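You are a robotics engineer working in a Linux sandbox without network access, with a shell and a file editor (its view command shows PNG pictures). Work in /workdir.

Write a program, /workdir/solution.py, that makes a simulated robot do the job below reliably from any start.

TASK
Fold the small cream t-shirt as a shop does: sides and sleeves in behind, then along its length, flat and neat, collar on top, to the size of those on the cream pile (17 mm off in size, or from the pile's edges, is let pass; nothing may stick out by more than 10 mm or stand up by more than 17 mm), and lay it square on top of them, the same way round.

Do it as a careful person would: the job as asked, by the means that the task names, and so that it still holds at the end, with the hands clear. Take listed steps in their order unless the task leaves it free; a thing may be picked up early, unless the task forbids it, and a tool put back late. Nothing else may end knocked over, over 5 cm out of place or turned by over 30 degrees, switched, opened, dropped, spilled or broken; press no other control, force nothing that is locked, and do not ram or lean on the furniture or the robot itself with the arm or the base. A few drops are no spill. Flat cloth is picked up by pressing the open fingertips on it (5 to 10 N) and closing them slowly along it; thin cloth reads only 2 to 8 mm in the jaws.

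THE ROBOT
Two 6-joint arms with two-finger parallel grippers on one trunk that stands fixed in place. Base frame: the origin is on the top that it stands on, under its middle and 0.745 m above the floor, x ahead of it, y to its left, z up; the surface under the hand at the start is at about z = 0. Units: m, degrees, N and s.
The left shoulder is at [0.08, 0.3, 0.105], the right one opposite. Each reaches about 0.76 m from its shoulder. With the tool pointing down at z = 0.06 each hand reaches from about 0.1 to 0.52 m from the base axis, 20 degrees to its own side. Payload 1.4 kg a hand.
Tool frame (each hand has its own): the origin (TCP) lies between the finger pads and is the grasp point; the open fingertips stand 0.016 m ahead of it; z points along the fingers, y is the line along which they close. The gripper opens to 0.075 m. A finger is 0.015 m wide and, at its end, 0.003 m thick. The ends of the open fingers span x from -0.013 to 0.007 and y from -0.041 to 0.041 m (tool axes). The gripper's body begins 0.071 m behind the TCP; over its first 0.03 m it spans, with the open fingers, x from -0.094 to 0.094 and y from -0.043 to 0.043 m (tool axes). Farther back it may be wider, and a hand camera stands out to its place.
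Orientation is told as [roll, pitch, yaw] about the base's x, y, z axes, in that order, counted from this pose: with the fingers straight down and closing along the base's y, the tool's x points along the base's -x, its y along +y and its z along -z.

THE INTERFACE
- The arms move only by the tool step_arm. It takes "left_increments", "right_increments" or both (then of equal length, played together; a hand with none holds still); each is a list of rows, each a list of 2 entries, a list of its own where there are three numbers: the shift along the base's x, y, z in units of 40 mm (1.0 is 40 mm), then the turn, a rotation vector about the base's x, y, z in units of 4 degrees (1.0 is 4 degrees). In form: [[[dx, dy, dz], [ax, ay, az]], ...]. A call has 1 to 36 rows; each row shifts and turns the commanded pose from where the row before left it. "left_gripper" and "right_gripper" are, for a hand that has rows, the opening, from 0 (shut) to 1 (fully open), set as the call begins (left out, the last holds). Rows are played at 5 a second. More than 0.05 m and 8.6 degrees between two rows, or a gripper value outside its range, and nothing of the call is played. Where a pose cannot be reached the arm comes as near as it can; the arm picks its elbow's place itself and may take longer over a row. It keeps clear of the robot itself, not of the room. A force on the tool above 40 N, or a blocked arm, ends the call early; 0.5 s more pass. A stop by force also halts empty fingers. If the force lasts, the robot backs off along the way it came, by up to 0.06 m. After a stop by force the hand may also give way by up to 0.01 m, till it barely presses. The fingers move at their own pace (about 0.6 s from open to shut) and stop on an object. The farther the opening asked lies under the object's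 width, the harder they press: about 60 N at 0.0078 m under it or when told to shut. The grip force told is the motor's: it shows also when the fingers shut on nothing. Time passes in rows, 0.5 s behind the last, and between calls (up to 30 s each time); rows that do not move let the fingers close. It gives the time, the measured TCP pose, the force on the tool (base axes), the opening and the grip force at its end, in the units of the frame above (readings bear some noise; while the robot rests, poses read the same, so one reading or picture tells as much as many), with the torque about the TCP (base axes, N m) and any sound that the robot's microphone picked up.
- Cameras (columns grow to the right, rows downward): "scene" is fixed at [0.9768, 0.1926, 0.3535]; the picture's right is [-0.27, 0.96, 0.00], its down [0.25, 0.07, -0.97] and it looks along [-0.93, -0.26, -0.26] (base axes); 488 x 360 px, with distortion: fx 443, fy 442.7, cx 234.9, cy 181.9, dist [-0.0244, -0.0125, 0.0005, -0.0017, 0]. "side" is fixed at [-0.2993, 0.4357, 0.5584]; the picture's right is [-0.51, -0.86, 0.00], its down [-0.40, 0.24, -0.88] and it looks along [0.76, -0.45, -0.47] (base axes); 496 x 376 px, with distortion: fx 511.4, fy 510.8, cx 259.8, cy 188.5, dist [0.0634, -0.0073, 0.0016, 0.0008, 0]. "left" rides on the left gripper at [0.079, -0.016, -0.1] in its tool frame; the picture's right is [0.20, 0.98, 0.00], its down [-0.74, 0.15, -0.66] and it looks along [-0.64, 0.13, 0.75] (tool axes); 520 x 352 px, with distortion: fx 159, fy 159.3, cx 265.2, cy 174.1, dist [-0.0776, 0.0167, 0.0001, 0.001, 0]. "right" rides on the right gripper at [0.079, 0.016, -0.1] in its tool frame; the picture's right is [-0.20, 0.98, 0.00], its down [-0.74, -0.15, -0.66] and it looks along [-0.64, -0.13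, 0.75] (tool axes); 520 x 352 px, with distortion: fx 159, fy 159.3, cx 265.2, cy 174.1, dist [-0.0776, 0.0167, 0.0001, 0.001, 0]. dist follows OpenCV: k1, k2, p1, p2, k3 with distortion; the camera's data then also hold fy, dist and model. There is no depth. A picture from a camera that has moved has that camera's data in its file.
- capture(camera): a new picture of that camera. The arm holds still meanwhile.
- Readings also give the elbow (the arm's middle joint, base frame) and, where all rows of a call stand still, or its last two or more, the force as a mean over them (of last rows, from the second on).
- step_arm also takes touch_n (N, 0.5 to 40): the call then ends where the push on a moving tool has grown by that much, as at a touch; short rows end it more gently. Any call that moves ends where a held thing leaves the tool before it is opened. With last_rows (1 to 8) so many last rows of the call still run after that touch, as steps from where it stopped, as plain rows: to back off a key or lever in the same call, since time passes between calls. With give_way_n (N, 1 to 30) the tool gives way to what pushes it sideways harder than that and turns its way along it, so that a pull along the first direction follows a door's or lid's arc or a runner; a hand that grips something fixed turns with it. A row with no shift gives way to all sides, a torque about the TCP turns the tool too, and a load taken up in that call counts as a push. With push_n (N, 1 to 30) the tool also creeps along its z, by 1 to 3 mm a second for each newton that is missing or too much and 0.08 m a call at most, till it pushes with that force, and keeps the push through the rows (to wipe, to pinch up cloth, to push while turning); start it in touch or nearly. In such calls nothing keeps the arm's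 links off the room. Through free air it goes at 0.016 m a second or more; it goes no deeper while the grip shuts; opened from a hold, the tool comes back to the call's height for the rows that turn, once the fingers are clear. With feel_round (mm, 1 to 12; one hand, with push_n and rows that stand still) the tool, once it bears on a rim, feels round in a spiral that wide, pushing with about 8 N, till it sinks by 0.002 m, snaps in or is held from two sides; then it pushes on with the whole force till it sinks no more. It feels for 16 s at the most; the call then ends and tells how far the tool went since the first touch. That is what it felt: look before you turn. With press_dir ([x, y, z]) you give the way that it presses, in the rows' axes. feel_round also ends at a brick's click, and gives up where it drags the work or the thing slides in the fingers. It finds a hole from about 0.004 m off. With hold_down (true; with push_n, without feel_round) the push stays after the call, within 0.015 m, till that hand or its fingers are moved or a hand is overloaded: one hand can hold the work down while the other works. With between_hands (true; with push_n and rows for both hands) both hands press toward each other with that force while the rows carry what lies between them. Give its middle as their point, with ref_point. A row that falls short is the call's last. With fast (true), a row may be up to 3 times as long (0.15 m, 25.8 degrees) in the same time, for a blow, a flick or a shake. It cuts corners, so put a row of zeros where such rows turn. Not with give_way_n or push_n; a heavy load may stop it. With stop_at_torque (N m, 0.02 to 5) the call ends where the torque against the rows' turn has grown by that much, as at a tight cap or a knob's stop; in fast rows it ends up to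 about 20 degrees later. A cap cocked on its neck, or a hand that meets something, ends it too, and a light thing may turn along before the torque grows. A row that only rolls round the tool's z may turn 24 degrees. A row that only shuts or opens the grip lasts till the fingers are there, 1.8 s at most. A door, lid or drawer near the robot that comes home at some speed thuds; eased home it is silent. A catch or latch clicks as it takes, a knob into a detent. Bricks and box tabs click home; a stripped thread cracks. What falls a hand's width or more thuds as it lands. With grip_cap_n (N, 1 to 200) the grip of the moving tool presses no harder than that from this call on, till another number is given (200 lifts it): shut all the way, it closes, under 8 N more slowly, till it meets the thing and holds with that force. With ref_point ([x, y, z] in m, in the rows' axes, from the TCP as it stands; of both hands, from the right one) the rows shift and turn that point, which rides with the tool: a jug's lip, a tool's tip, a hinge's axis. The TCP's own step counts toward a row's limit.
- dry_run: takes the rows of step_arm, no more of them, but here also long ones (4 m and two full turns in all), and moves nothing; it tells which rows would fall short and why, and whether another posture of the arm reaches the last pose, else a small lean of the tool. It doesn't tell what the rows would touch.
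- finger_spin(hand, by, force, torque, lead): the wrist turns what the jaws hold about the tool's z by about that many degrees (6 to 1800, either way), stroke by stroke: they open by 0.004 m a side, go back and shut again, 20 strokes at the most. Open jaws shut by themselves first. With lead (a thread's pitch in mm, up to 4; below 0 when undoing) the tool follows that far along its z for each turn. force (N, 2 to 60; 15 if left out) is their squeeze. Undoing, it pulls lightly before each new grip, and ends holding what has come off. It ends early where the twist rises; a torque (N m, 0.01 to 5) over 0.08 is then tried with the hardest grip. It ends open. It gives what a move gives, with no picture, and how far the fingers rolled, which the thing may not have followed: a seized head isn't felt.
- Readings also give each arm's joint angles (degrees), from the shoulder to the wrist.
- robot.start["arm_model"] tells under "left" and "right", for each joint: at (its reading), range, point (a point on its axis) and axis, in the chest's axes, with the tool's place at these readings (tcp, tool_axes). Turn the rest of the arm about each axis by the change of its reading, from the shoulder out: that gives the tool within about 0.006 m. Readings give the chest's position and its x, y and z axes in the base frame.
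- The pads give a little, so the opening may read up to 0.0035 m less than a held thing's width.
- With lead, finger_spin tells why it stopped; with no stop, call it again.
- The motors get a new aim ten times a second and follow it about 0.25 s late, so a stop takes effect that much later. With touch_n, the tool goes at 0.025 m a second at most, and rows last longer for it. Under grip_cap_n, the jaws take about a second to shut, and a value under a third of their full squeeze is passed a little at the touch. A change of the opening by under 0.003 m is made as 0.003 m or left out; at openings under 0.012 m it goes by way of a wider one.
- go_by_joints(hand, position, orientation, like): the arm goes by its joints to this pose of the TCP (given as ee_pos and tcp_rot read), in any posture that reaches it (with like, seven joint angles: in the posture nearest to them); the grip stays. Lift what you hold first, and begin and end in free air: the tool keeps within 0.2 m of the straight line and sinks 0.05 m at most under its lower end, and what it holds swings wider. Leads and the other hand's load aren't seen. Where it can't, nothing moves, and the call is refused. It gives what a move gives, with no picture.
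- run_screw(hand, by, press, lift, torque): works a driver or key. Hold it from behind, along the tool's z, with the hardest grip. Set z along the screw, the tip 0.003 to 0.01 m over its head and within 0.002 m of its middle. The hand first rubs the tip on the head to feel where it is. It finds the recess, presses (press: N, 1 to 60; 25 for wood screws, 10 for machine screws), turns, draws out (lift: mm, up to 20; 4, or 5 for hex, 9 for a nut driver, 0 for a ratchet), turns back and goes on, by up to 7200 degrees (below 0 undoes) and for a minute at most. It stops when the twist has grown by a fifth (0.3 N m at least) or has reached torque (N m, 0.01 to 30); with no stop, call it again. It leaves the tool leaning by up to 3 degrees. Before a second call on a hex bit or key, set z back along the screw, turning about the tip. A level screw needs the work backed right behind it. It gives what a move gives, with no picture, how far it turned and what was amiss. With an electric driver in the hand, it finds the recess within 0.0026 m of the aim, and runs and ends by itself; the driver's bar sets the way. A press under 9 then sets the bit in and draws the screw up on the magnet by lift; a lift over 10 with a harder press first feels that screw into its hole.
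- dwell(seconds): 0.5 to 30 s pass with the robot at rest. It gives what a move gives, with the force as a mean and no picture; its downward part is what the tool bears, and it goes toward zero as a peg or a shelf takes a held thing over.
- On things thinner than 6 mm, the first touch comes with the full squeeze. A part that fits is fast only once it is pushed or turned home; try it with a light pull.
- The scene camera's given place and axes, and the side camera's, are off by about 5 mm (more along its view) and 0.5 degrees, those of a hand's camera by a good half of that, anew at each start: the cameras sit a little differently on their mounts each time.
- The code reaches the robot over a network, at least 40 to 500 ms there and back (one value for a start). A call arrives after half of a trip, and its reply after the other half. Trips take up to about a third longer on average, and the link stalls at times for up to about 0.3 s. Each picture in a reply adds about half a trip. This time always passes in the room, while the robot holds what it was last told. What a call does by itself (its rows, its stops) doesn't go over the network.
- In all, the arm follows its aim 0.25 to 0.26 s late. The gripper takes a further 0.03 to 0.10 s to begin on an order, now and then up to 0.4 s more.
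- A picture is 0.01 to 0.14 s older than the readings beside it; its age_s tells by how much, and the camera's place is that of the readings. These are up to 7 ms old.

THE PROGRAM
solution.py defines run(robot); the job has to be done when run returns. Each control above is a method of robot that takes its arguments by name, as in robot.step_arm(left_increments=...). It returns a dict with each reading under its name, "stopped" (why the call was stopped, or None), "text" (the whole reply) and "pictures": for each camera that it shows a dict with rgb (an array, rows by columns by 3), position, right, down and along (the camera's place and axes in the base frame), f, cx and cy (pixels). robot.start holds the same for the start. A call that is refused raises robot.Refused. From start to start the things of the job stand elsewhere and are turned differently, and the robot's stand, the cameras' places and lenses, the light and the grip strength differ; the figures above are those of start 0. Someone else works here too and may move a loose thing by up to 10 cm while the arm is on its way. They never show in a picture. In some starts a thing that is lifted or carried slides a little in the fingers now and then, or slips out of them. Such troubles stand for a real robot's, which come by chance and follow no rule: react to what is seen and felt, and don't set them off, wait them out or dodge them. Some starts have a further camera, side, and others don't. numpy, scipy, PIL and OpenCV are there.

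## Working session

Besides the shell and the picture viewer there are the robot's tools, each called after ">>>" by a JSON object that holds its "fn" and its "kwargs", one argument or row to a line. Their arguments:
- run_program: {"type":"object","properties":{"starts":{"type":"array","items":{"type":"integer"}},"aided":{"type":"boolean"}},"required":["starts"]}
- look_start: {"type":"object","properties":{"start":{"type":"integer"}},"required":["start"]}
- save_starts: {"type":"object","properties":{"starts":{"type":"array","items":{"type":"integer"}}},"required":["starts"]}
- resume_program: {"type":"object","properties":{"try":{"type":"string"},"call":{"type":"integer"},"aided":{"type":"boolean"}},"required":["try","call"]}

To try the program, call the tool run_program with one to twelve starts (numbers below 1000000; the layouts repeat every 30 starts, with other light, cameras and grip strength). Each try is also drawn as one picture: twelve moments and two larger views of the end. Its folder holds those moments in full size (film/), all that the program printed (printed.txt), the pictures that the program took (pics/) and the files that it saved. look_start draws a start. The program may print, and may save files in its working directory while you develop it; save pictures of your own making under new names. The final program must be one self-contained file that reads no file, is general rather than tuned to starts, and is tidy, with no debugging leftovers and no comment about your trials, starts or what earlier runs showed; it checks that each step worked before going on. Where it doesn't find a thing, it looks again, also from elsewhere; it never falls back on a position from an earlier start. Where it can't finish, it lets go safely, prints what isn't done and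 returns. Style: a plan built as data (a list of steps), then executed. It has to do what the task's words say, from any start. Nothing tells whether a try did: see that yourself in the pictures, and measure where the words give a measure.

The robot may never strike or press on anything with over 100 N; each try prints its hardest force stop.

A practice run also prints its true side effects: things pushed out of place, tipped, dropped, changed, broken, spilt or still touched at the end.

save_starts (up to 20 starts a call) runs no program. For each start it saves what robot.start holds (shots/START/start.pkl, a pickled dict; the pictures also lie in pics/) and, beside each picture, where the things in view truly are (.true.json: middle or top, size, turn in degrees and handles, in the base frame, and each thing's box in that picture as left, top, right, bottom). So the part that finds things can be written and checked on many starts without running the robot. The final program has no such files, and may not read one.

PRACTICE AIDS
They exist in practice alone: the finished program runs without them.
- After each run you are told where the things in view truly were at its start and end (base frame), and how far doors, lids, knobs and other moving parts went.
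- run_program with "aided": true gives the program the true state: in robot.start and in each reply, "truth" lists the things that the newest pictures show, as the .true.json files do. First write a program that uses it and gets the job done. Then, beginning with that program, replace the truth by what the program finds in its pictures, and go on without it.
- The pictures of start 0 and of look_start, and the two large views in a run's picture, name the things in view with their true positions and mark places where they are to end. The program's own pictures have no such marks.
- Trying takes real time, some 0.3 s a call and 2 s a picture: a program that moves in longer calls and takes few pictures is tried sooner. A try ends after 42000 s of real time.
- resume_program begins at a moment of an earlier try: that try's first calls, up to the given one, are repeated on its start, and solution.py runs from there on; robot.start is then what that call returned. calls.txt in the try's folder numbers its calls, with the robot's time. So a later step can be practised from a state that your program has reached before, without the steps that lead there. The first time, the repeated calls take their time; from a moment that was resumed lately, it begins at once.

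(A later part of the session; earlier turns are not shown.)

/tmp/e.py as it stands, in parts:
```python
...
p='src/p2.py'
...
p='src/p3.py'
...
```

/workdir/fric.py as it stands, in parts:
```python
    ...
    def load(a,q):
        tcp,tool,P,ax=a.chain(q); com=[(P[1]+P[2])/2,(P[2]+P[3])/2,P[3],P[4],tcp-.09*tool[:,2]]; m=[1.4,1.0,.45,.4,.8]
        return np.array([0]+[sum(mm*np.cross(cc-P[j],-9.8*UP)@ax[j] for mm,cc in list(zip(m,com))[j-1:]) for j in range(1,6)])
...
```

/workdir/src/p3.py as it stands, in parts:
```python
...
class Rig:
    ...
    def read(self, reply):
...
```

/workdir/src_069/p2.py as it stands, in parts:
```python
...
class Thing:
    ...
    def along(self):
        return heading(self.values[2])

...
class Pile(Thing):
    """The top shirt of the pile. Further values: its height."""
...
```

```bash
cd /workdir && cat wid.py && cat fin.py && cat endv.py && cat stages.py && cat src/dev.py && cat src/vary.py && ls runs | tail -40
```

```text
import pickle,glob,sys,numpy as np
np.set_printoptions(precision=1,suppress=True,linewidth=200)
exec(''.join(open('/workdir/src/%s.py'%n).read() for n in ('p1','p2')),globals())
R=[]
for d in sys.argv[1:]:
    D=pickle.load(open(d+'/views.pkl','rb')); at=lambda s:[v for v in D['views'] if v.get('at')==s]
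    if not (at(2) and at(12)): continue
    S=Shirt(); r=[]; s1=at(4)[-1]['folded'][0]
    for st,sides in ((2,[s1]),(4,[s1,-s1]),(6,[s1,-s1])):
        S.values=at(st)[-1]['shirt']; r+=[S.edge(s,.03)*1e3 for s in sides]
    for st in (8,12):
        v=at(st)[-1]['packet']; r+=[91+1e3*(v[5]-s*v[10]) for s in (s1,-s1)]
    x=[x for n,tag,t in D['truth'] if tag=='end' for x in t if 'neck' in x][-1]; P=Pile(); P.values=at(12)[-1]['pile']; c=P.own(np.array(x['corners']))*1e3; c=c[np.lexsort((c[:,0]>0,c[:,1]>0))]; n=P.own(np.array(x['neck']))*1e3
    r+=[n[0]-c[0,0],c[1,0]-n[0]]; R.append(r); print(d[5:].replace('_start','s'),'FN'[int(P.values[1]<0)],'%3.0f | %3.0f %3.0f | %3.0f %3.0f | %3.0f %3.0f | %3.0f %3.0f | true %3.0f %3.0f'%tuple(r))
print(np.mean(R,0)); print(np.std(R,0))
# fin.py runs -> truth at the end in the pile's frame
import pickle,sys,numpy as np
for d in sys.argv[1:]:
    D=pickle.load(open(d+'/views.pkl','rb')); out=d[5:].replace('_start','s'); P=None
    for n,tag,t in D['truth']:
        p=[x for x in t if x['name'].startswith('folded') and x['centre'][2]>.02]
        if p: P=p[0]
    if P is None: continue
    a=np.radians(P['yaw']+270); al=np.array([np.cos(a),np.sin(a),0]); M=np.array([np.cross([0,0,1],al),al,[0,0,1]]); g=lambda p:np.round((np.array(p)-np.array(P['centre'])*[1,1,0])@M.T*1e3).astype(int); s=lambda P:' '.join(','.join(map(str,p)) for p in P)
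    for want in ('gone','end'):
        X=[x for n,tag,t in D['truth'] if tag==want for x in t if 'neck' in x]
        if not X: continue
        x=X[-1]; c=g(x['corners'])[:,:2]; c=c[np.lexsort((c[:,0]>0,c[:,1]>0))]
        out+=' | N%s top%.0f'%(s([g(x['neck'])[:2]]),x['top_z']*1e3)
        if want=='end': out+=' mid %s corn %s'%(s([g(x['centre'])[:2]]),s(c))
    V=[v for v in D['views'] if v.get('at')==12]
    if V: v=V[-1]['packet']; out+=' fit w%.0f/%.0f l%.0f'%(182+2e3*v[5],172+2e3*v[6],226+1e3*v[7])
    print(out)
# endv.py out runs... -> the two last hand views, cropped round the print
import sys,glob,cv2,numpy as np
rows=[]; S=400
for run in sys.argv[2:]:
    d='runs/'+run.replace('s','_start'); fs=sorted(glob.glob(d+'/pics/*.png'))[-2:]; ims=[]
    for f in fs:
        im=cv2.imread(f); L=np.log(cv2.GaussianBlur(im.astype(np.float32),(0,0),1)+4); p=np.clip(L[...,0]-1.5*L[...,1]+.5*L[...,2]-.1,0,.2)*(im.max(2)>70); p=cv2.GaussianBlur(p,(0,0),14); y,x=np.unravel_index(p.argmax(),p.shape); s=S/210
        im=cv2.warpAffine(im,np.array([[s,0,S/2-s*x],[0,s,S/2-s*y]]),(S,S),flags=cv2.INTER_CUBIC); im=np.clip(im*(240/np.percentile(im,98)),0,255).astype(np.uint8); cv2.putText(im,run,(4,16),0,.5,(255,255,0),1); ims.append(im)
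    rows.append(np.hstack(ims))
while len(rows)%2: rows.append(0*rows[0])
cv2.imwrite(sys.argv[1],np.vstack([np.hstack(rows[i:i+2]) for i in range(0,len(rows),2)]),[1,88])
# stages.py out runs... -> the looks after each fold, laid out from above by the read camera places
import sys,glob,json,cv2,numpy as np
rows=[]
for run in sys.argv[2:]:
    d='runs/'+run.replace('s','_start'); V=[(f,json.load(open(f))) for f in sorted(glob.glob(d+'/pics/*.json')) if 'left' in f or 'right' in f]
    G=[]; 
    for (f,a),(g,b) in zip(V,V[1:]):
        if 'left' in f and 'right' in g and min(a['position'][2],b['position'][2])>.25 and abs(a['position'][1]-b['position'][1])<.3: G.append(((f,a),(g,b)))
    ims=[]
    for pair in G[:4]:
        c=(np.array(pair[0][1]['position'])+pair[1][1]['position'])/2
        for f,p in pair:
            g=np.stack(np.meshgrid(c[1]+np.linspace(.17,-.17,210),c[0]+np.linspace(.27,-.27,334)),-1)[...,::-1]; P=np.dstack([g,np.full(g.shape[:2],.012)])
            l=(P-p['position'])@np.array([p['right'],p['down'],p['along']]).T; u=l[...,:2]/np.maximum(l[...,2:],1e-3); r=np.minimum((u**2).sum(-1,keepdims=True),6); u=(u*(1+p['dist'][0]*r+p['dist'][1]*r*r)*[p['f'],p['fy']]+[p['cx'],p['cy']]).astype(np.float32)
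            im=cv2.remap(cv2.imread(f[:-4]+'png'),u[...,0],u[...,1],cv2.INTER_CUBIC); im=np.clip(im*(240/np.percentile(im,98)),0,255).astype(np.uint8); cv2.putText(im,run[4:]+' '+f.split('/')[-1][:5],(4,16),0,.45,(255,255,0),1); ims.append(im)
    while len(ims)<8: ims.append(0*ims[0])
    rows.append(np.hstack(ims))
cv2.imwrite(sys.argv[1],np.vstack(rows),[1,88])


# ================= development only
import os, pickle, time, traceback
np.set_printoptions(precision=1, suppress=True, linewidth=220)
START = int(os.getcwd().split('start')[-1].split('_')[0]) if 'start' in os.getcwd() else -1
_f = open('log.txt', 'w'); _t0 = time.time(); _J = []; _n = [0]; _views = []; _calls = []; _truth = []
SNAP_STEPS = (10,)
def log(*a): print(*a, file=_f, flush=True)
def _wrap(cls, name, before=None, after=None):
    orig = getattr(cls, name)
    def f(self, *a, **k):
        if before: before(self, *a, **k)
        r = orig(self, *a, **k)
        if after: after(self, r, *a, **k)
        return r
    setattr(cls, name, f); return f
def _snap(tag, cams=('scene', 'side')):
    rig = _J[0].hands.rig
    for c in cams:
        try: r = rig.robot.capture(camera=c)
        except Exception: continue
        _n[0] += 1; cv2.imwrite('s%03d_%s_%s.jpg' % (_n[0], tag, c), r['pictures'][c]['rgb'][:, :, ::-1], [1, 93])
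        if 'truth' in r: _truth.append((_n[0], tag, r['truth']))
def _before(rig, rows, **k): _calls.append(dict(q0=rig.q.copy(), pose0=list(rig.poses), trail=rig.trailing.copy(), rows=rows, k=k))
def _play(rig, ok, rows, **k):
    r = rig.reply; j = _J[0].hands; _calls[-1].update(q1=rig.q.copy(), pose1=list(rig.poses), ok=ok, text=r['text'])
    why = '' if ok else 'CUT %s ' % r['stopped'] + ' / '.join(l for l in r['text'].split('\n') if 'reach' in l or 'stop' in l or 'sound' in l)
    log('t%.0f w%.0f n%d' % (r['t'], time.time() - _t0, len(next(iter(rows.values())))), *('%s=%s' % (a[:4], b) for a, b in k.items() if a != 'press_dir'), 'tips', *(j.tips() * 1e3), 'gap', rig.gaps * 1e3, 'Fz', *[r[s + '_contact_force'][2] for s in SIDES], why)
_wrap(Rig, 'play', before=_before, after=_play)
def _follow(rig, ok, path, **k):
    j = _J[0].hands; want = np.array([(lambda c: c[0] + c[1] @ FINGERTIP)(a.chain(q)) for a, q in zip(j.planner.true_arms, path[-1])])
    log('      miss', *((j.tips() - want) * 1e3), 'dq', np.degrees(np.abs(rig.q - path[-1]).max(1)))
    _calls[-1]['path'] = np.array(path)
    if rig.gaps.max() < 0.015 and _step_now[0] in SNAP_STEPS and len(path) + _step_now[0] > 8: _snap('held')
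_wrap(Rig, 'follow', after=_follow)
_wrap(Hands, 'let_go', after=lambda j, r, fold, spots: len(spots) == 1 and _snap('gone'))
def _overlay(W, v, things, z=2):
    im = v.lens['rgb']; im = np.clip(im * (235 / np.percentile(im, 97)), 0, 255).astype(np.uint8)[:, :, ::-1]; im = cv2.resize(im, None, fx=z, fy=z, interpolation=cv2.INTER_CUBIC)
    for t in things:
        seen = W.edges(v, t, np.arange(-2, 2.1))[3]
        for p, s in zip(v.project(t.outline(None, v.place)), seen): cv2.circle(im, tuple(np.round((p + .5) * z - .5).astype(int).tolist()), 2, (0, 200, 0) if s else (0, 0, 255), -1)
        for p in t.marks(v)[1]: cv2.circle(im, tuple(np.round((p + .5) * z - .5).astype(int).tolist()), 3, (255, 255, 0), 1)
    return im
def _obs(W, shares, v, things, **k):
    _n[0] += 1; cv2.imwrite('s%03d_fit_%s.jpg' % (_n[0], v.side), _overlay(W, v, things), [1, 85])
    rot, sh = W.correction(v.side, v.q); tip = rot @ (v.tcp + v.tool @ FINGERTIP) + sh; s = W.shirt.values
    log('   fit%d' % _n[0], v.side[0], np.array(shares) * 100, 'tip own', _J[0].work.own(tip) * 1e3, 'z%.1f' % (tip[2] * 1e3), 'marks', len(_J[0].work.marks(v)[0]), 'shirt', _J[0].work.values[:3] * [1e3, 1e3, 57.3], _J[0].work.values[3:] * 1e3 if W.shirt.folded else '', 'pile', W.pile.values * [1e3, 1e3, 57.3, 1e3])
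    _views.append(dict(n=_n[0], pic=v.lens, side=v.side, q=v.q, tcp=v.tcp, tool=v.tool, gap=v.gap, place=v.place, axes=v.axes, read_place=v.read_place, obstacles=v.obstacles, shirt=s.copy(), folded=list(W.shirt.folded), pile=W.pile.values.copy(), packet=W.packet.values.copy(), at=_step_now[0], shares=shares))
_wrap(World, 'observe', after=_obs)
_wrap(Job, '__init__', after=lambda j, r, robot: _J.append(j))
def _top(j, r, goals):
    for v in r:
        j.world.settle(v); _views.append(dict(n=-_n[0], step=_step_now[0], pic=v.lens, side=v.side, q=v.q, tcp=v.tcp, tool=v.tool, gap=v.gap, place=v.place, axes=v.axes, read_place=v.read_place, obstacles=v.obstacles, shirt=j.world.shirt.values.copy(), folded=list(j.world.shirt.folded), pile=j.world.pile.values.copy()))
_wrap(Hands, 'look_from', after=_top); _step_now = [0]; _count = [0]
class _Robot:
    def __init__(s, robot, start): s.robot, s.start, s.Refused = robot, start, robot.Refused
    def __getattr__(s, name):
        def f(**k): _count[0] += 1; return getattr(s.robot, name)(**k)
        return f
def _save(j, i):
    W, g = j.world, j.hands.rig
    pickle.dump(dict(start=dict(g.robot.start), mean=W.mean, cov=W.cov, last_q=W.last_q, folded=j.shirt.folded, extent=j.shirt.extent, apart=j.planner.apart, print_image=j.shirt.print_image, trailing=g.trailing, lens=g.lens_shifts, reply={k: v for k, v in g.reply.items() if k != 'pictures'}, room=j.room, count=_count[0], packed=j.work is j.packet), open('job%d.pkl' % i, 'wb'))
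def _load(j, S):
    W, g = j.world, j.hands.rig
    W.adopt(S['mean']); W.cov, W.last_q, j.shirt.folded, j.shirt.print_image, g.trailing, g.lens_shifts = (S[k] for k in ('cov', 'last_q', 'folded', 'print_image', 'trailing', 'lens'))
    j.planner.apart = S.get('apart', 0); j.room = S.get('room', .475 if abs(j.pile.values[1]) < .32 else .515); j.shirt.retrace(S['extent']); g.read(S['reply']); j.planner.true_arms = [W.true_arm(s) for s in SIDES]; j.keep_clear_of_pile(); j.work = j.packet if S['packed'] else j.shirt; j.work.found = j.pile.found = True; _count[0] = S['count']
def _step(i, name, fn):
    def f(job, **k):
        if i < _first[0]: return
        if i in (3, 5, 7, 9, 10, 11) and not os.path.exists('job%d.pkl' % i): _save(job, i)
        _step_now[0] = i; log('==', i, name, 'call', _count[0])
        try: return fn(job, **k)
        except Failed as e: log('TROUBLE', repr(e)); print('trouble', i, e); raise
        finally:
            if i == 12: _snap('end')
            elif i in (2, 4, 6, 8, 9): _snap('fold')
    return f
PLAN[:] = [Step(n, _step(i, n, f), a) for i, (n, f, a) in zip([*range(10), 9, 10, 11, 11, 12], PLAN)]
_wrap(Hands, 'scoop', after=lambda h, r, *a: _snap('grip', ('left', 'right')))
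_wrap(Rig, 'follow', after=lambda g, ok, path, **k: _step_now[0] == 11 and len(path) == 1 and _snap('pat', ('scene',)))
_run = run; _first = [0]; RESUME = None
def run(robot):
    global START
    start = robot.start
    if RESUME:
        S = pickle.load(open('/workdir/runs/%s/job%d.pkl' % RESUME[:2], 'rb')); start = S['start']; _first[0] = RESUME[-1]; START = 'R'
        _wrap(Job, '__init__', after=lambda j, r, robot: _load(j, S))
    for k, v in VARY.get(START, {}).items(): setattr(globals()[k.split('.')[0]], k.split('.')[1], v)
    log('start', START, RESUME, VARY.get(START))
    for t in start.get('truth', []):
        if 'shirt' in t['name']: log('   truth', {k: v for k, v in t.items() if k in ('centre', 'yaw', 'neck', 'own_corners')})
    try: _run(_Robot(robot, start))
    except Exception: log(traceback.format_exc()); print(traceback.format_exc()[-400:])
    pickle.dump(dict(cams={c: {k: np.array(v) for k, v in p.items() if k != 'rgb'} for c, p in start['pictures'].items()}, views=_views, calls=_calls, truth=_truth, start={k: v for k, v in start.items() if k != 'pictures'}), open('views.pkl', 'wb'))
VARY = {}
066_start225
066_start230
066_start239
066_start240
066_start242
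066_start255
067_start270
067_start272
067_start273
067_start274
067_start282
067_start285
067_start290
067_start299
068_start300
068_start305
068_start308
068_start309
069_start302
069_start313
069_start316
069_start318
069_start321
069_start323
070_start302
070_start308
070_start316
071_start290
072_start306
072_start307
072_start312
072_start314
072_start320
072_start322
072_start324
072_start325
072_start326
072_start327
072_start329
072_start346
```

```bash
cd /workdir && export OMP_NUM_THREADS=1 OPENBLAS_NUM_THREADS=1 && python endv.py v/e.jpg 072s307 072s320 069s302 072s346 072s312 072s329 && python stages.py v/e2.jpg 072s307 072s320 069s302 072s346 && ls runs/072_start320 runs/072_start320/film && cat runs/072_start3*/printed.txt
```

```text
runs/072_start320:
calls.txt
film
film.png
pics
printed.txt
solution.py

runs/072_start320/film:
00_0s.png
01_27s.png
02_52s.png
03_71s.png
04_90s.png
05_113s.png
06_146s.png
07_172s.png
08_206s.png
09_244s.png
10_288s.png
11_322s.png
The shirt lies folded on the pile: it is 7 mm off in size, 13 mm off the pile's edges, 13 mm thicker than the others.
Not done as asked: it is 24 mm off in size, 18 mm off the pile's edges, 18 mm thicker than the others.
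The shirt lies folded on the pile: it is 7 mm off in size, 8 mm off the pile's edges, 11 mm thicker than the others.
The shirt lies folded on the pile: it is 11 mm off in size, 11 mm off the pile's edges, 16 mm thicker than the others.
Not done as asked: it is 11 mm off in size, 15 mm off the pile's edges, 24 mm thicker than the others.
The shirt lies folded on the pile: it is 9 mm off in size, 16 mm off the pile's edges, 12 mm thicker than the others.
The shirt lies folded on the pile: it is 4 mm off in size, 8 mm off the pile's edges, 17 mm thicker than the others.
The shirt lies folded on the pile: it is 13 mm off in size, 13 mm off the pile's edges, 9 mm thicker than the others.
The shirt lies folded on the pile: it is 8 mm off in size, 13 mm off the pile's edges, 12 mm thicker than the others.
The shirt lies folded on the pile: it is 3 mm off in size, 11 mm off the pile's edges, 14 mm thicker than the others.
The shirt lies folded on the pile: it is 8 mm off in size, 7 mm off the pile's edges, 13 mm thicker than the others.
The shirt lies folded on the pile: it is 9 mm off in size, 14 mm off the pile's edges, 11 mm thicker than the others.
```

View /workdir/v/e.jpg

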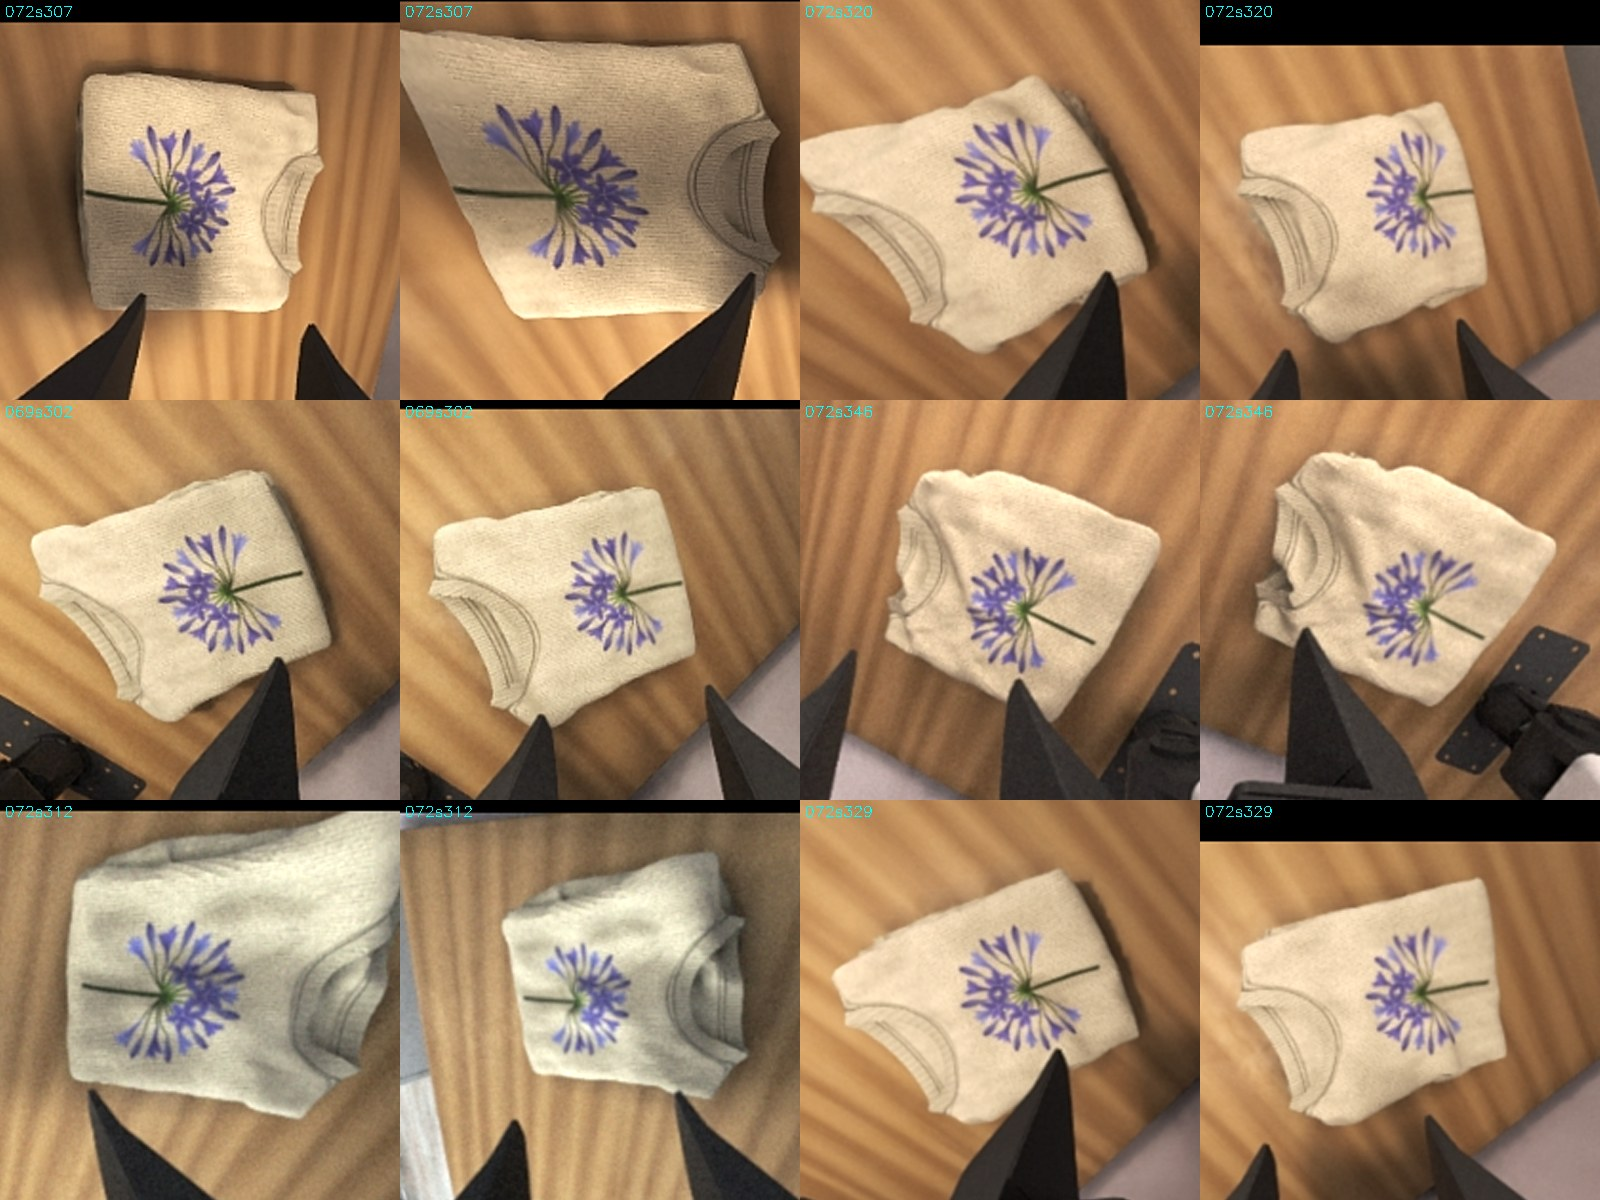

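View /workdir/v/e2.jpg

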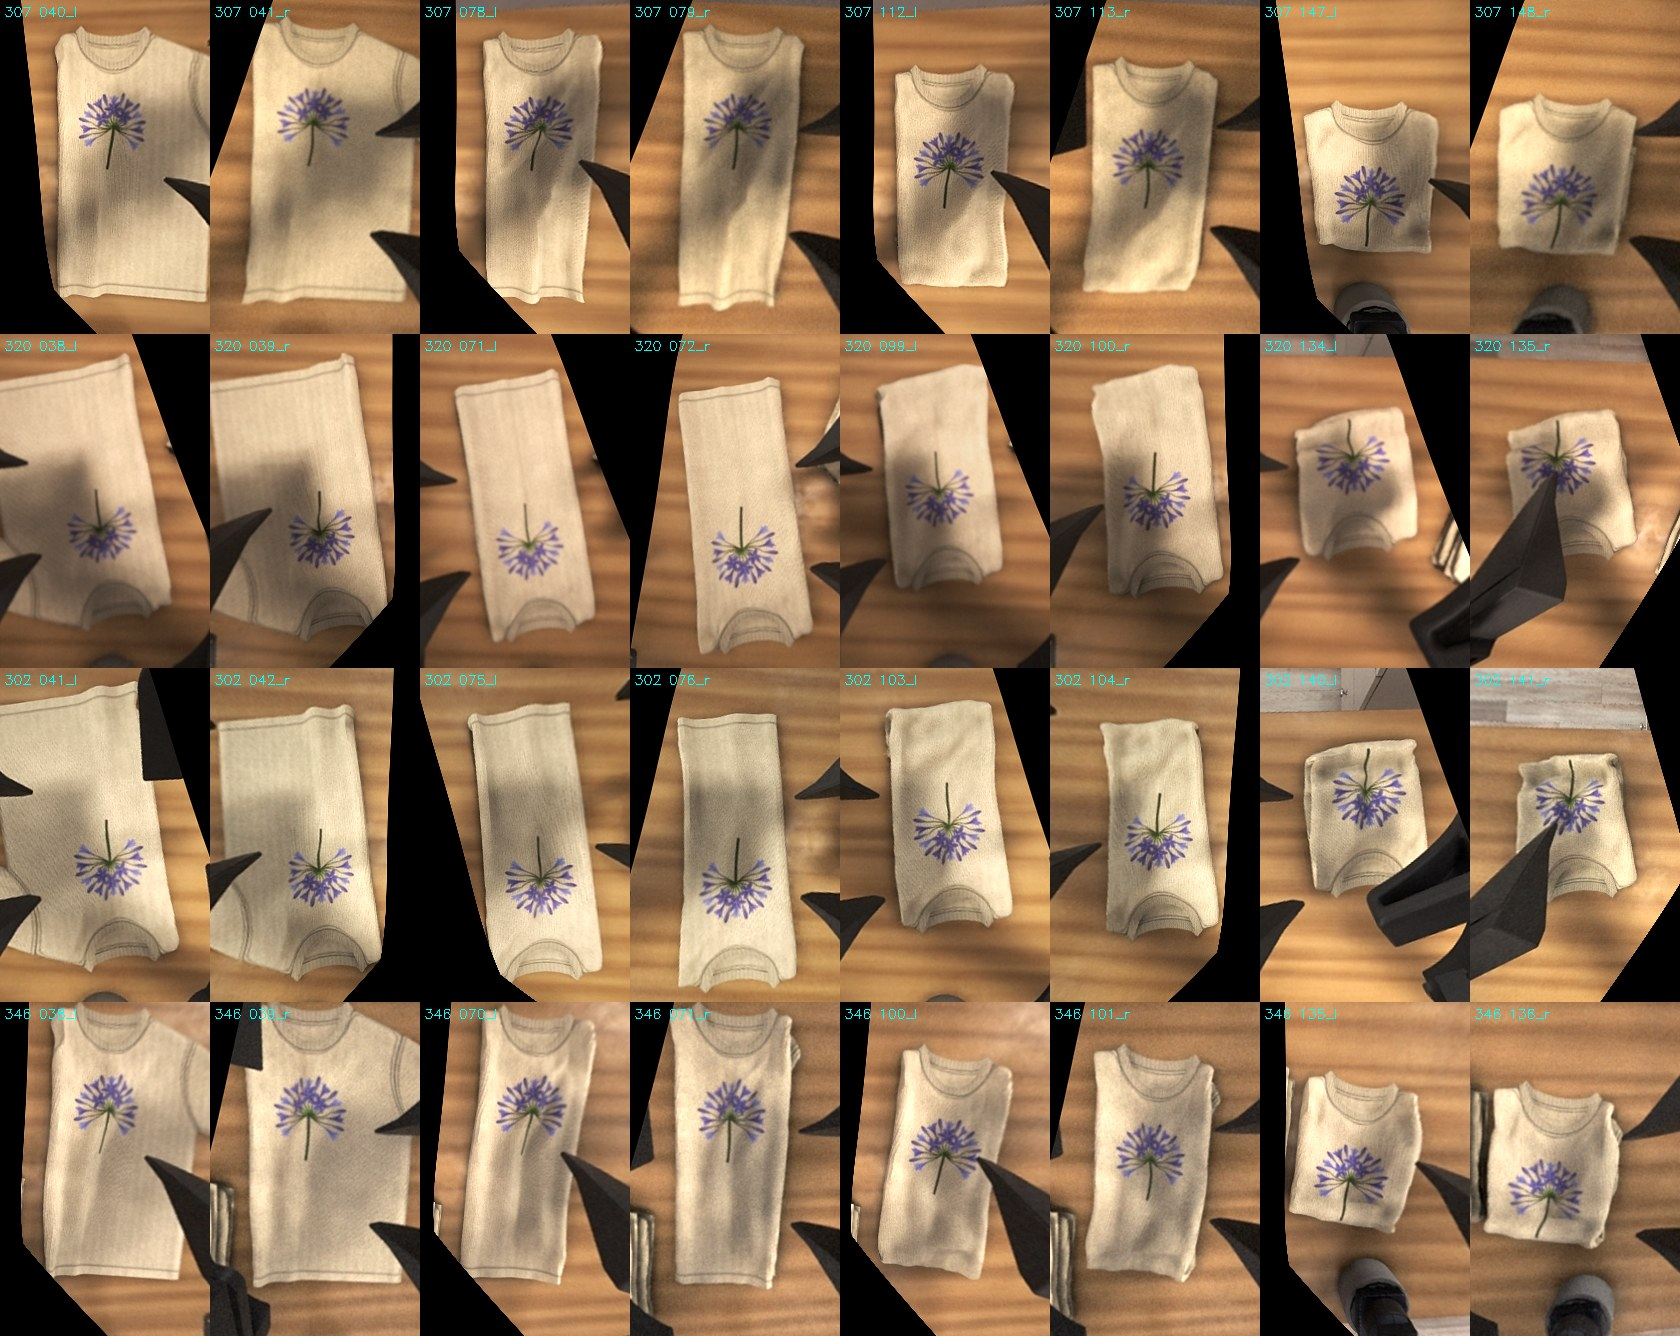

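```bash
cd /workdir && export OMP_NUM_THREADS=1 OPENBLAS_NUM_THREADS=1 && cat > th2.py <<'EOF'
import pickle,glob,sys,numpy as np
np.set_printoptions(precision=2,suppress=True,linewidth=200)
exec(''.join(open('/workdir/src/%s.py'%n).read() for n in ('p1','p2')),globals())
R=[]
for d in sys.argv[1:]:
    try: D=pickle.load(open(d+'/views.pkl','rb'))
    except Exception: continue
    at=lambda s:[v for v in D['views'] if v.get('at')==s]
    if not (at(8) and at(12)): continue
    T=[(n,tag,x) for n,tag,t in D['truth'] for x in t if 'neck' in x]
    if not T: continue
    def after(st):
        n0=at(st)[-1]['n']; X=[x for n,tag,x in T if n>n0 and tag in('fold','end')]; return X[0]
    r=[]
    for st in (6,8,12):
        x=after(st) if at(st) else None
        if x is None: r+=[np.nan]*2; continue
        c=np.array(x['corners'])[:,:2]; s=sorted(np.linalg.norm(c-np.array(x['neck'])[:2],axis=1)); 
        far=c[np.argsort(np.linalg.norm(c-np.array(x['neck'])[:2],axis=1))[2:]].mean(0)
        r+=[x['top_z']*1e3-(42 if st==12 else 0),np.linalg.norm(far-np.array(x['neck'])[:2])*1e3]
    P=Pile(); P.values=at(12)[-1]['pile']; near=P.along[0]>0
    r+=[226+1e3*at(8)[-1]['packet'][7],226+1e3*at(12)[-1]['packet'][7],182+2e3*at(8)[-1]['packet'][5],182+2e3*at(12)[-1]['packet'][5],near]
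    R.append(r); print(d[5:].replace('_start','s'),'FN'[int(near)],'tuck %3.0f %3.0f | half %3.0f %3.0f | end %3.0f %3.0f | fitlen %3.0f %3.0f | fitw %3.0f %3.0f'%tuple(r[:-1]))
R=np.array(R,float)
for k in (0,1): print(k,np.nanmean(R[R[:,-1]==k],0),'\n ',np.nanstd(R[R[:,-1]==k],0))
ok=~np.isnan(R).any(1); print(np.corrcoef(R[ok].T)[4])
EOF
python th2.py runs/06[2-7]* runs/07[01]*
```

```text
065s180 N tuck  35 328 | half  37 219 | end  42 169 | fitlen 238 209 | fitw 191 199
065s181 F tuck  44 330 | half  39 223 | end  31 224 | fitlen 238 239 | fitw 186 192
065s182 N tuck  36 333 | half  38 221 | end  41 186 | fitlen 237 211 | fitw 185 195
065s190 F tuck  37 334 | half  37 215 | end  31 221 | fitlen 232 230 | fitw 187 191
065s191 F tuck  37 333 | half  39 224 | end  30 226 | fitlen 238 238 | fitw 186 193
065s192 N tuck  34 329 | half  37 220 | end  35 206 | fitlen 237 217 | fitw 191 188
065s195 N tuck  43 332 | half  42 219 | end  40 202 | fitlen 240 216 | fitw 186 191
065s197 F tuck  42 325 | half  42 228 | end  33 226 | fitlen 246 241 | fitw 178 191
065s199 F tuck  41 329 | half  44 203 | end  36 205 | fitlen 225 219 | fitw 198 198
065s200 N tuck  40 324 | half  37 211 | end  41 184 | fitlen 233 203 | fitw 195 200
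065s208 F tuck  36 332 | half  40 223 | end  31 221 | fitlen 232 231 | fitw 195 198
065s209 N tuck  44 334 | half  41 216 | end  38 202 | fitlen 237 220 | fitw 185 207
066s210 N tuck  38 338 | half  34 231 | end  48 202 | fitlen 244 225 | fitw 188 193
066s212 N tuck  36 330 | half  46 224 | end  42 192 | fitlen 241 217 | fitw 186 194
066s222 N tuck  34 326 | half  39 210 | end  36 205 | fitlen 230 220 | fitw 189 185
066s225 N tuck  45 328 | half  38 217 | end  46 189 | fitlen 229 214 | fitw 195 196
066s230 N tuck  36 341 | half  40 216 | end  42 179 | fitlen 232 213 | fitw 190 197
066s239 N tuck  33 335 | half  45 220 | end  44 187 | fitlen 245 210 | fitw 188 194
066s240 N tuck  35 331 | half  39 219 | end  34 207 | fitlen 235 222 | fitw 187 191
066s242 N tuck  38 331 | half  37 221 | end  37 203 | fitlen 233 219 | fitw 193 194
066s255 N tuck  41 335 | half  40 226 | end  38 203 | fitlen 236 220 | fitw 194 194
067s270 N tuck  49 338 | half  56 222 | end  59 214 | fitlen 248 246 | fitw 200 193
067s272 N tuck  48 336 | half  41 215 | end  38 208 | fitlen 232 227 | fitw 190 192
067s273 F tuck  35 337 | half  36 209 | end  35 211 | fitlen 227 230 | fitw 190 189
067s274 F tuck  36 332 | half  42 219 | end  35 221 | fitlen 234 231 | fitw 195 197
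067s282 N tuck  37 331 | half  33 221 | end  32 215 | fitlen 233 227 | fitw 192 204
067s285 N tuck  38 333 | half  39 218 | end  35 214 | fitlen 234 229 | fitw 189 193
067s290 N tuck  43 338 | half  42 223 | end  38 203 | fitlen 238 227 | fitw 178 188
067s299 N tuck  32 337 | half  46 217 | end  34 212 | fitlen 237 229 | fitw 193 196
070s302 N tuck  45 328 | half  38 221 | end  34 218 | fitlen 235 231 | fitw 186 189
070s308 F tuck  36 336 | half  38 215 | end  35 211 | fitlen 234 226 | fitw 187 188
070s316 F tuck  41 312 | half  45 217 | end  35 215 | fitlen 233 231 | fitw 188 191
0 [ 38.5  330.12  40.2  217.58  33.2  218.02 234.05 231.52 188.94 192.69   0.  ] 
  [3.01 6.72 2.82 7.11 2.14 6.84 5.58 6.12 5.42 3.43 0.  ]
1 [ 39.09 332.55  40.23 219.47  39.73 200.12 236.54 220.54 189.68 194.3    1.  ] 
  [ 4.84  4.32  4.76  4.5   5.85 12.59  4.65  8.98  4.47  5.01  0.  ]
[ 0.31  0.25  0.45  0.14  1.   -0.54  0.43 -0.23  0.34  0.12  0.52]
```

```bash
cd /workdir && ls runs/072_start320/pics | tail -30 | tr '\n' ' '; tail -75 runs/072_start320/calls.txt | cut -c1-150 | head -50; ls runs/067_start290 | tr '\n' ' ' | tail -c 1500; cat sheet.py mont.py
```

```text
126_left.json 126_left.png 127_right.json 127_right.png 134_left.json 134_left.png 135_right.json 135_right.png 145_left.json 145_left.png 146_right.json 146_right.png 148_left.json 148_left.png 149_right.json 149_right.png 151_left.json 151_left.png 152_right.json 152_right.png 155_left.json 155_left.png 156_right.json 156_right.png 171_right.json 171_right.png 235_right.json 235_right.png 237_right.json 237_right.png 130 205.8 s capture
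131 205.9 s capture
132 207.8 s step_arm
133 209.4 s step_arm
134 211.7 s step_arm
135 214.1 s step_arm
136 215.3 s step_arm
137 216.5 s step_arm
138 217.7 s step_arm
139 218.8 s step_arm
140 220.0 s step_arm
141 221.2 s step_arm
142 222.5 s step_arm
143 225.0 s step_arm
144 228.5 s step_arm
145 228.6 s capture
146 231.2 s step_arm
147 233.0 s step_arm
148 235.6 s step_arm
149 237.2 s step_arm
150 238.7 s step_arm
151 240.1 s step_arm
152 242.1 s step_arm
153 244.3 s step_arm
154 246.7 s step_arm
155 248.1 s step_arm
156 250.1 s step_arm
157 251.3 s step_arm
158 252.7 s step_arm
159 258.1 s step_arm
160 259.9 s step_arm
161 261.5 s step_arm
162 262.5 s step_arm
163 263.5 s step_arm
164 264.7 s step_arm
165 265.9 s step_arm
166 267.4 s step_arm
167 268.4 s step_arm
168 270.6 s step_arm
169 272.1 s step_arm
170 273.1 s step_arm
171 274.1 s step_arm
172 275.1 s step_arm
173 276.3 s step_arm
174 277.8 s step_arm
175 278.7 s step_arm
176 280.6 s step_arm
177 282.2 s step_arm
178 283.2 s step_arm
179 284.2 s step_arm
g s032_fit_right.jpg s033_fit_left.jpg s034_fit_right.jpg s035_fit_left.jpg s036_fit_right.jpg s037_fit_left.jpg s038_fit_right.jpg s039_fit_left.jpg s040_fit_right.jpg s041_fit_left.jpg s042_fit_right.jpg s043_fit_left.jpg s044_fit_right.jpg s045_fold_scene.jpg s046_fold_side.jpg s047_fit_left.jpg s048_fit_right.jpg s049_fit_left.jpg s050_fit_right.jpg s051_fit_left.jpg s052_fit_right.jpg s053_fit_left.jpg s054_fit_right.jpg s055_fit_left.jpg s056_fit_right.jpg s057_fit_left.jpg s058_fit_right.jpg s059_fit_left.jpg s060_fit_right.jpg s061_fit_left.jpg s062_fit_right.jpg s063_fold_scene.jpg s064_fold_side.jpg s065_fit_left.jpg s066_fit_right.jpg s067_fold_scene.jpg s068_fold_side.jpg s069_fit_left.jpg s070_fit_right.jpg s071_fit_left.jpg s072_fit_right.jpg s073_fit_left.jpg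 s074_fit_right.jpg s075_grip_left.jpg s076_grip_right.jpg s077_held_scene.jpg s078_held_side.jpg s079_held_scene.jpg s080_held_side.jpg s081_fit_right.jpg s082_held_scene.jpg s083_held_side.jpg s084_held_scene.jpg s085_held_side.jpg s086_held_scene.jpg s087_held_side.jpg s088_held_scene.jpg s089_held_side.jpg s090_held_scene.jpg s091_held_side.jpg s092_gone_scene.jpg s093_gone_side.jpg s094_gone_scene.jpg s095_gone_side.jpg s096_pat_scene.jpg s097_pat_scene.jpg s098_pat_scene.jpg s099_pat_scene.jpg s100_pat_scene.jpg s101_pat_scene.jpg s102_pat_scene.jpg s103_pat_scene.jpg s104_pat_scene.jpg s105_pat_scene.jpg s106_fit_right.jpg s107_fit_right.jpg s108_end_scene.jpg s109_end_side.jpg solution.py views.pkl import sys,glob,cv2,numpy as np,os
# usage: sheet.py out cols width files...
out,cols,w=sys.argv[1],int(sys.argv[2]),int(sys.argv[3]); ims=[]
for f in sys.argv[4:]:
    im=cv2.imread(f); h=int(w*0.72)
    s=min(w/im.shape[1],h/im.shape[0]); im=cv2.resize(im,None,fx=s,fy=s,interpolation=cv2.INTER_CUBIC if s>1 else cv2.INTER_AREA)
    m=np.percentile(im,99); im=np.clip((im/max(m,1))**0.8*250,0,255).astype(np.uint8)
    c=np.zeros((h,w,3),np.uint8); c[:im.shape[0],:im.shape[1]]=im[:h,:w]
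    cv2.putText(c,f.split('/')[-2][-7:]+' '+os.path.basename(f)[:-4] if f.count('/')>1 else f,(4,16),0,0.5,(0,255,255),1); ims.append(c)
while len(ims)%cols: ims.append(np.zeros_like(ims[0]))
cv2.imwrite(out,np.vstack([np.hstack(ims[i:i+cols]) for i in range(0,len(ims),cols)]),[1,88])
import cv2,numpy as np,pickle
for k in range(3):
    ims=[]
    for s in range(k*10,k*10+10):
        st=pickle.load(open(f'shots/{s}/start.pkl','rb'))
        im=cv2.resize(st['pictures']['scene']['rgb'][:,:,::-1],(400,300)).copy()
        cv2.putText(im,str(s),(5,20),0,0.7,(0,255,255),2)
        ims.append(im)
    ims+= [np.zeros_like(ims[0])]*2
    cv2.imwrite(f'v/scene{k}.jpg',np.vstack([np.hstack(ims[i:i+4]) for i in (0,4,8)]))
```

View /workdir/runs/072_start320/film.png

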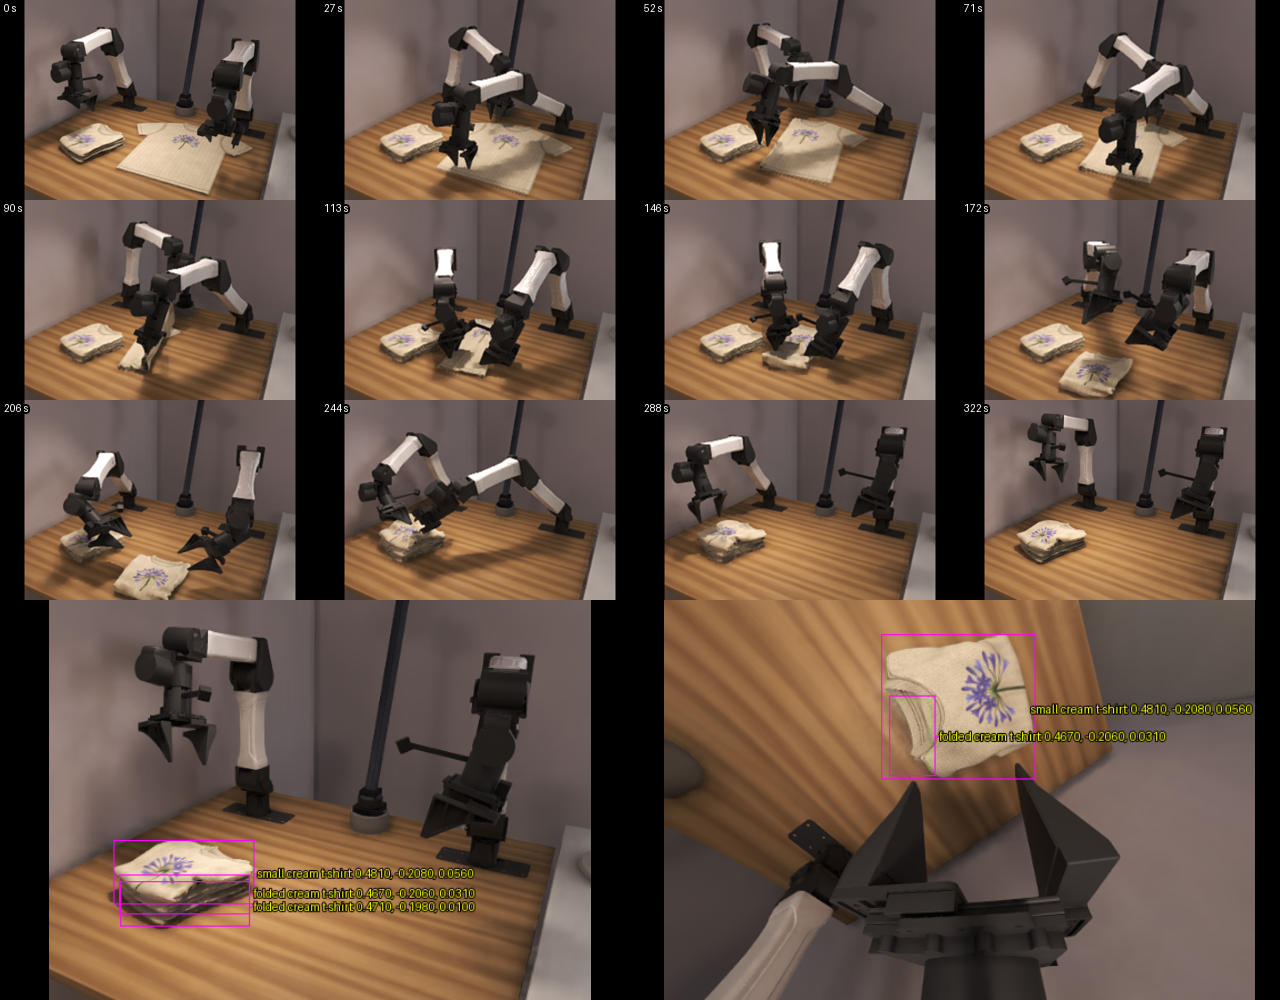

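```bash
cd /workdir && python - <<'EOF'
import cv2,glob,numpy as np
ims=[]
for r in ('072_start320','072_start329','072_start312','069_start302'):
    fs=sorted(glob.glob('runs/%s/film/*.png'%r))[-3:]
    row=[]
    for f in fs:
        im=cv2.imread(f); 
        ref=cv2.imread(fs[-1]); L=np.log(cv2.GaussianBlur(ref.astype(np.float32),(0,0),1)+4); p=np.clip(L[...,0]-1.5*L[...,1]+.5*L[...,2]-.1,0,.2)*(ref.max(2)>90); p=cv2.GaussianBlur(p,(0,0),8); y,x=np.unravel_index(p.argmax(),p.shape); s=3.2
        c=cv2.warpAffine(im,np.array([[s,0,260-s*x],[0,s,150-s*y]]),(520,320),flags=cv2.INTER_CUBIC); c=np.clip(c*(240/np.percentile(c,98)),0,255).astype(np.uint8); cv2.putText(c,r+' '+f[-10:],(4,16),0,.5,(255,255,0),1); row.append(c)
    ims.append(np.hstack(row))
cv2.imwrite('v/e.jpg',np.vstack(ims),[1,88])
EOF
```

```text
(no output)
```

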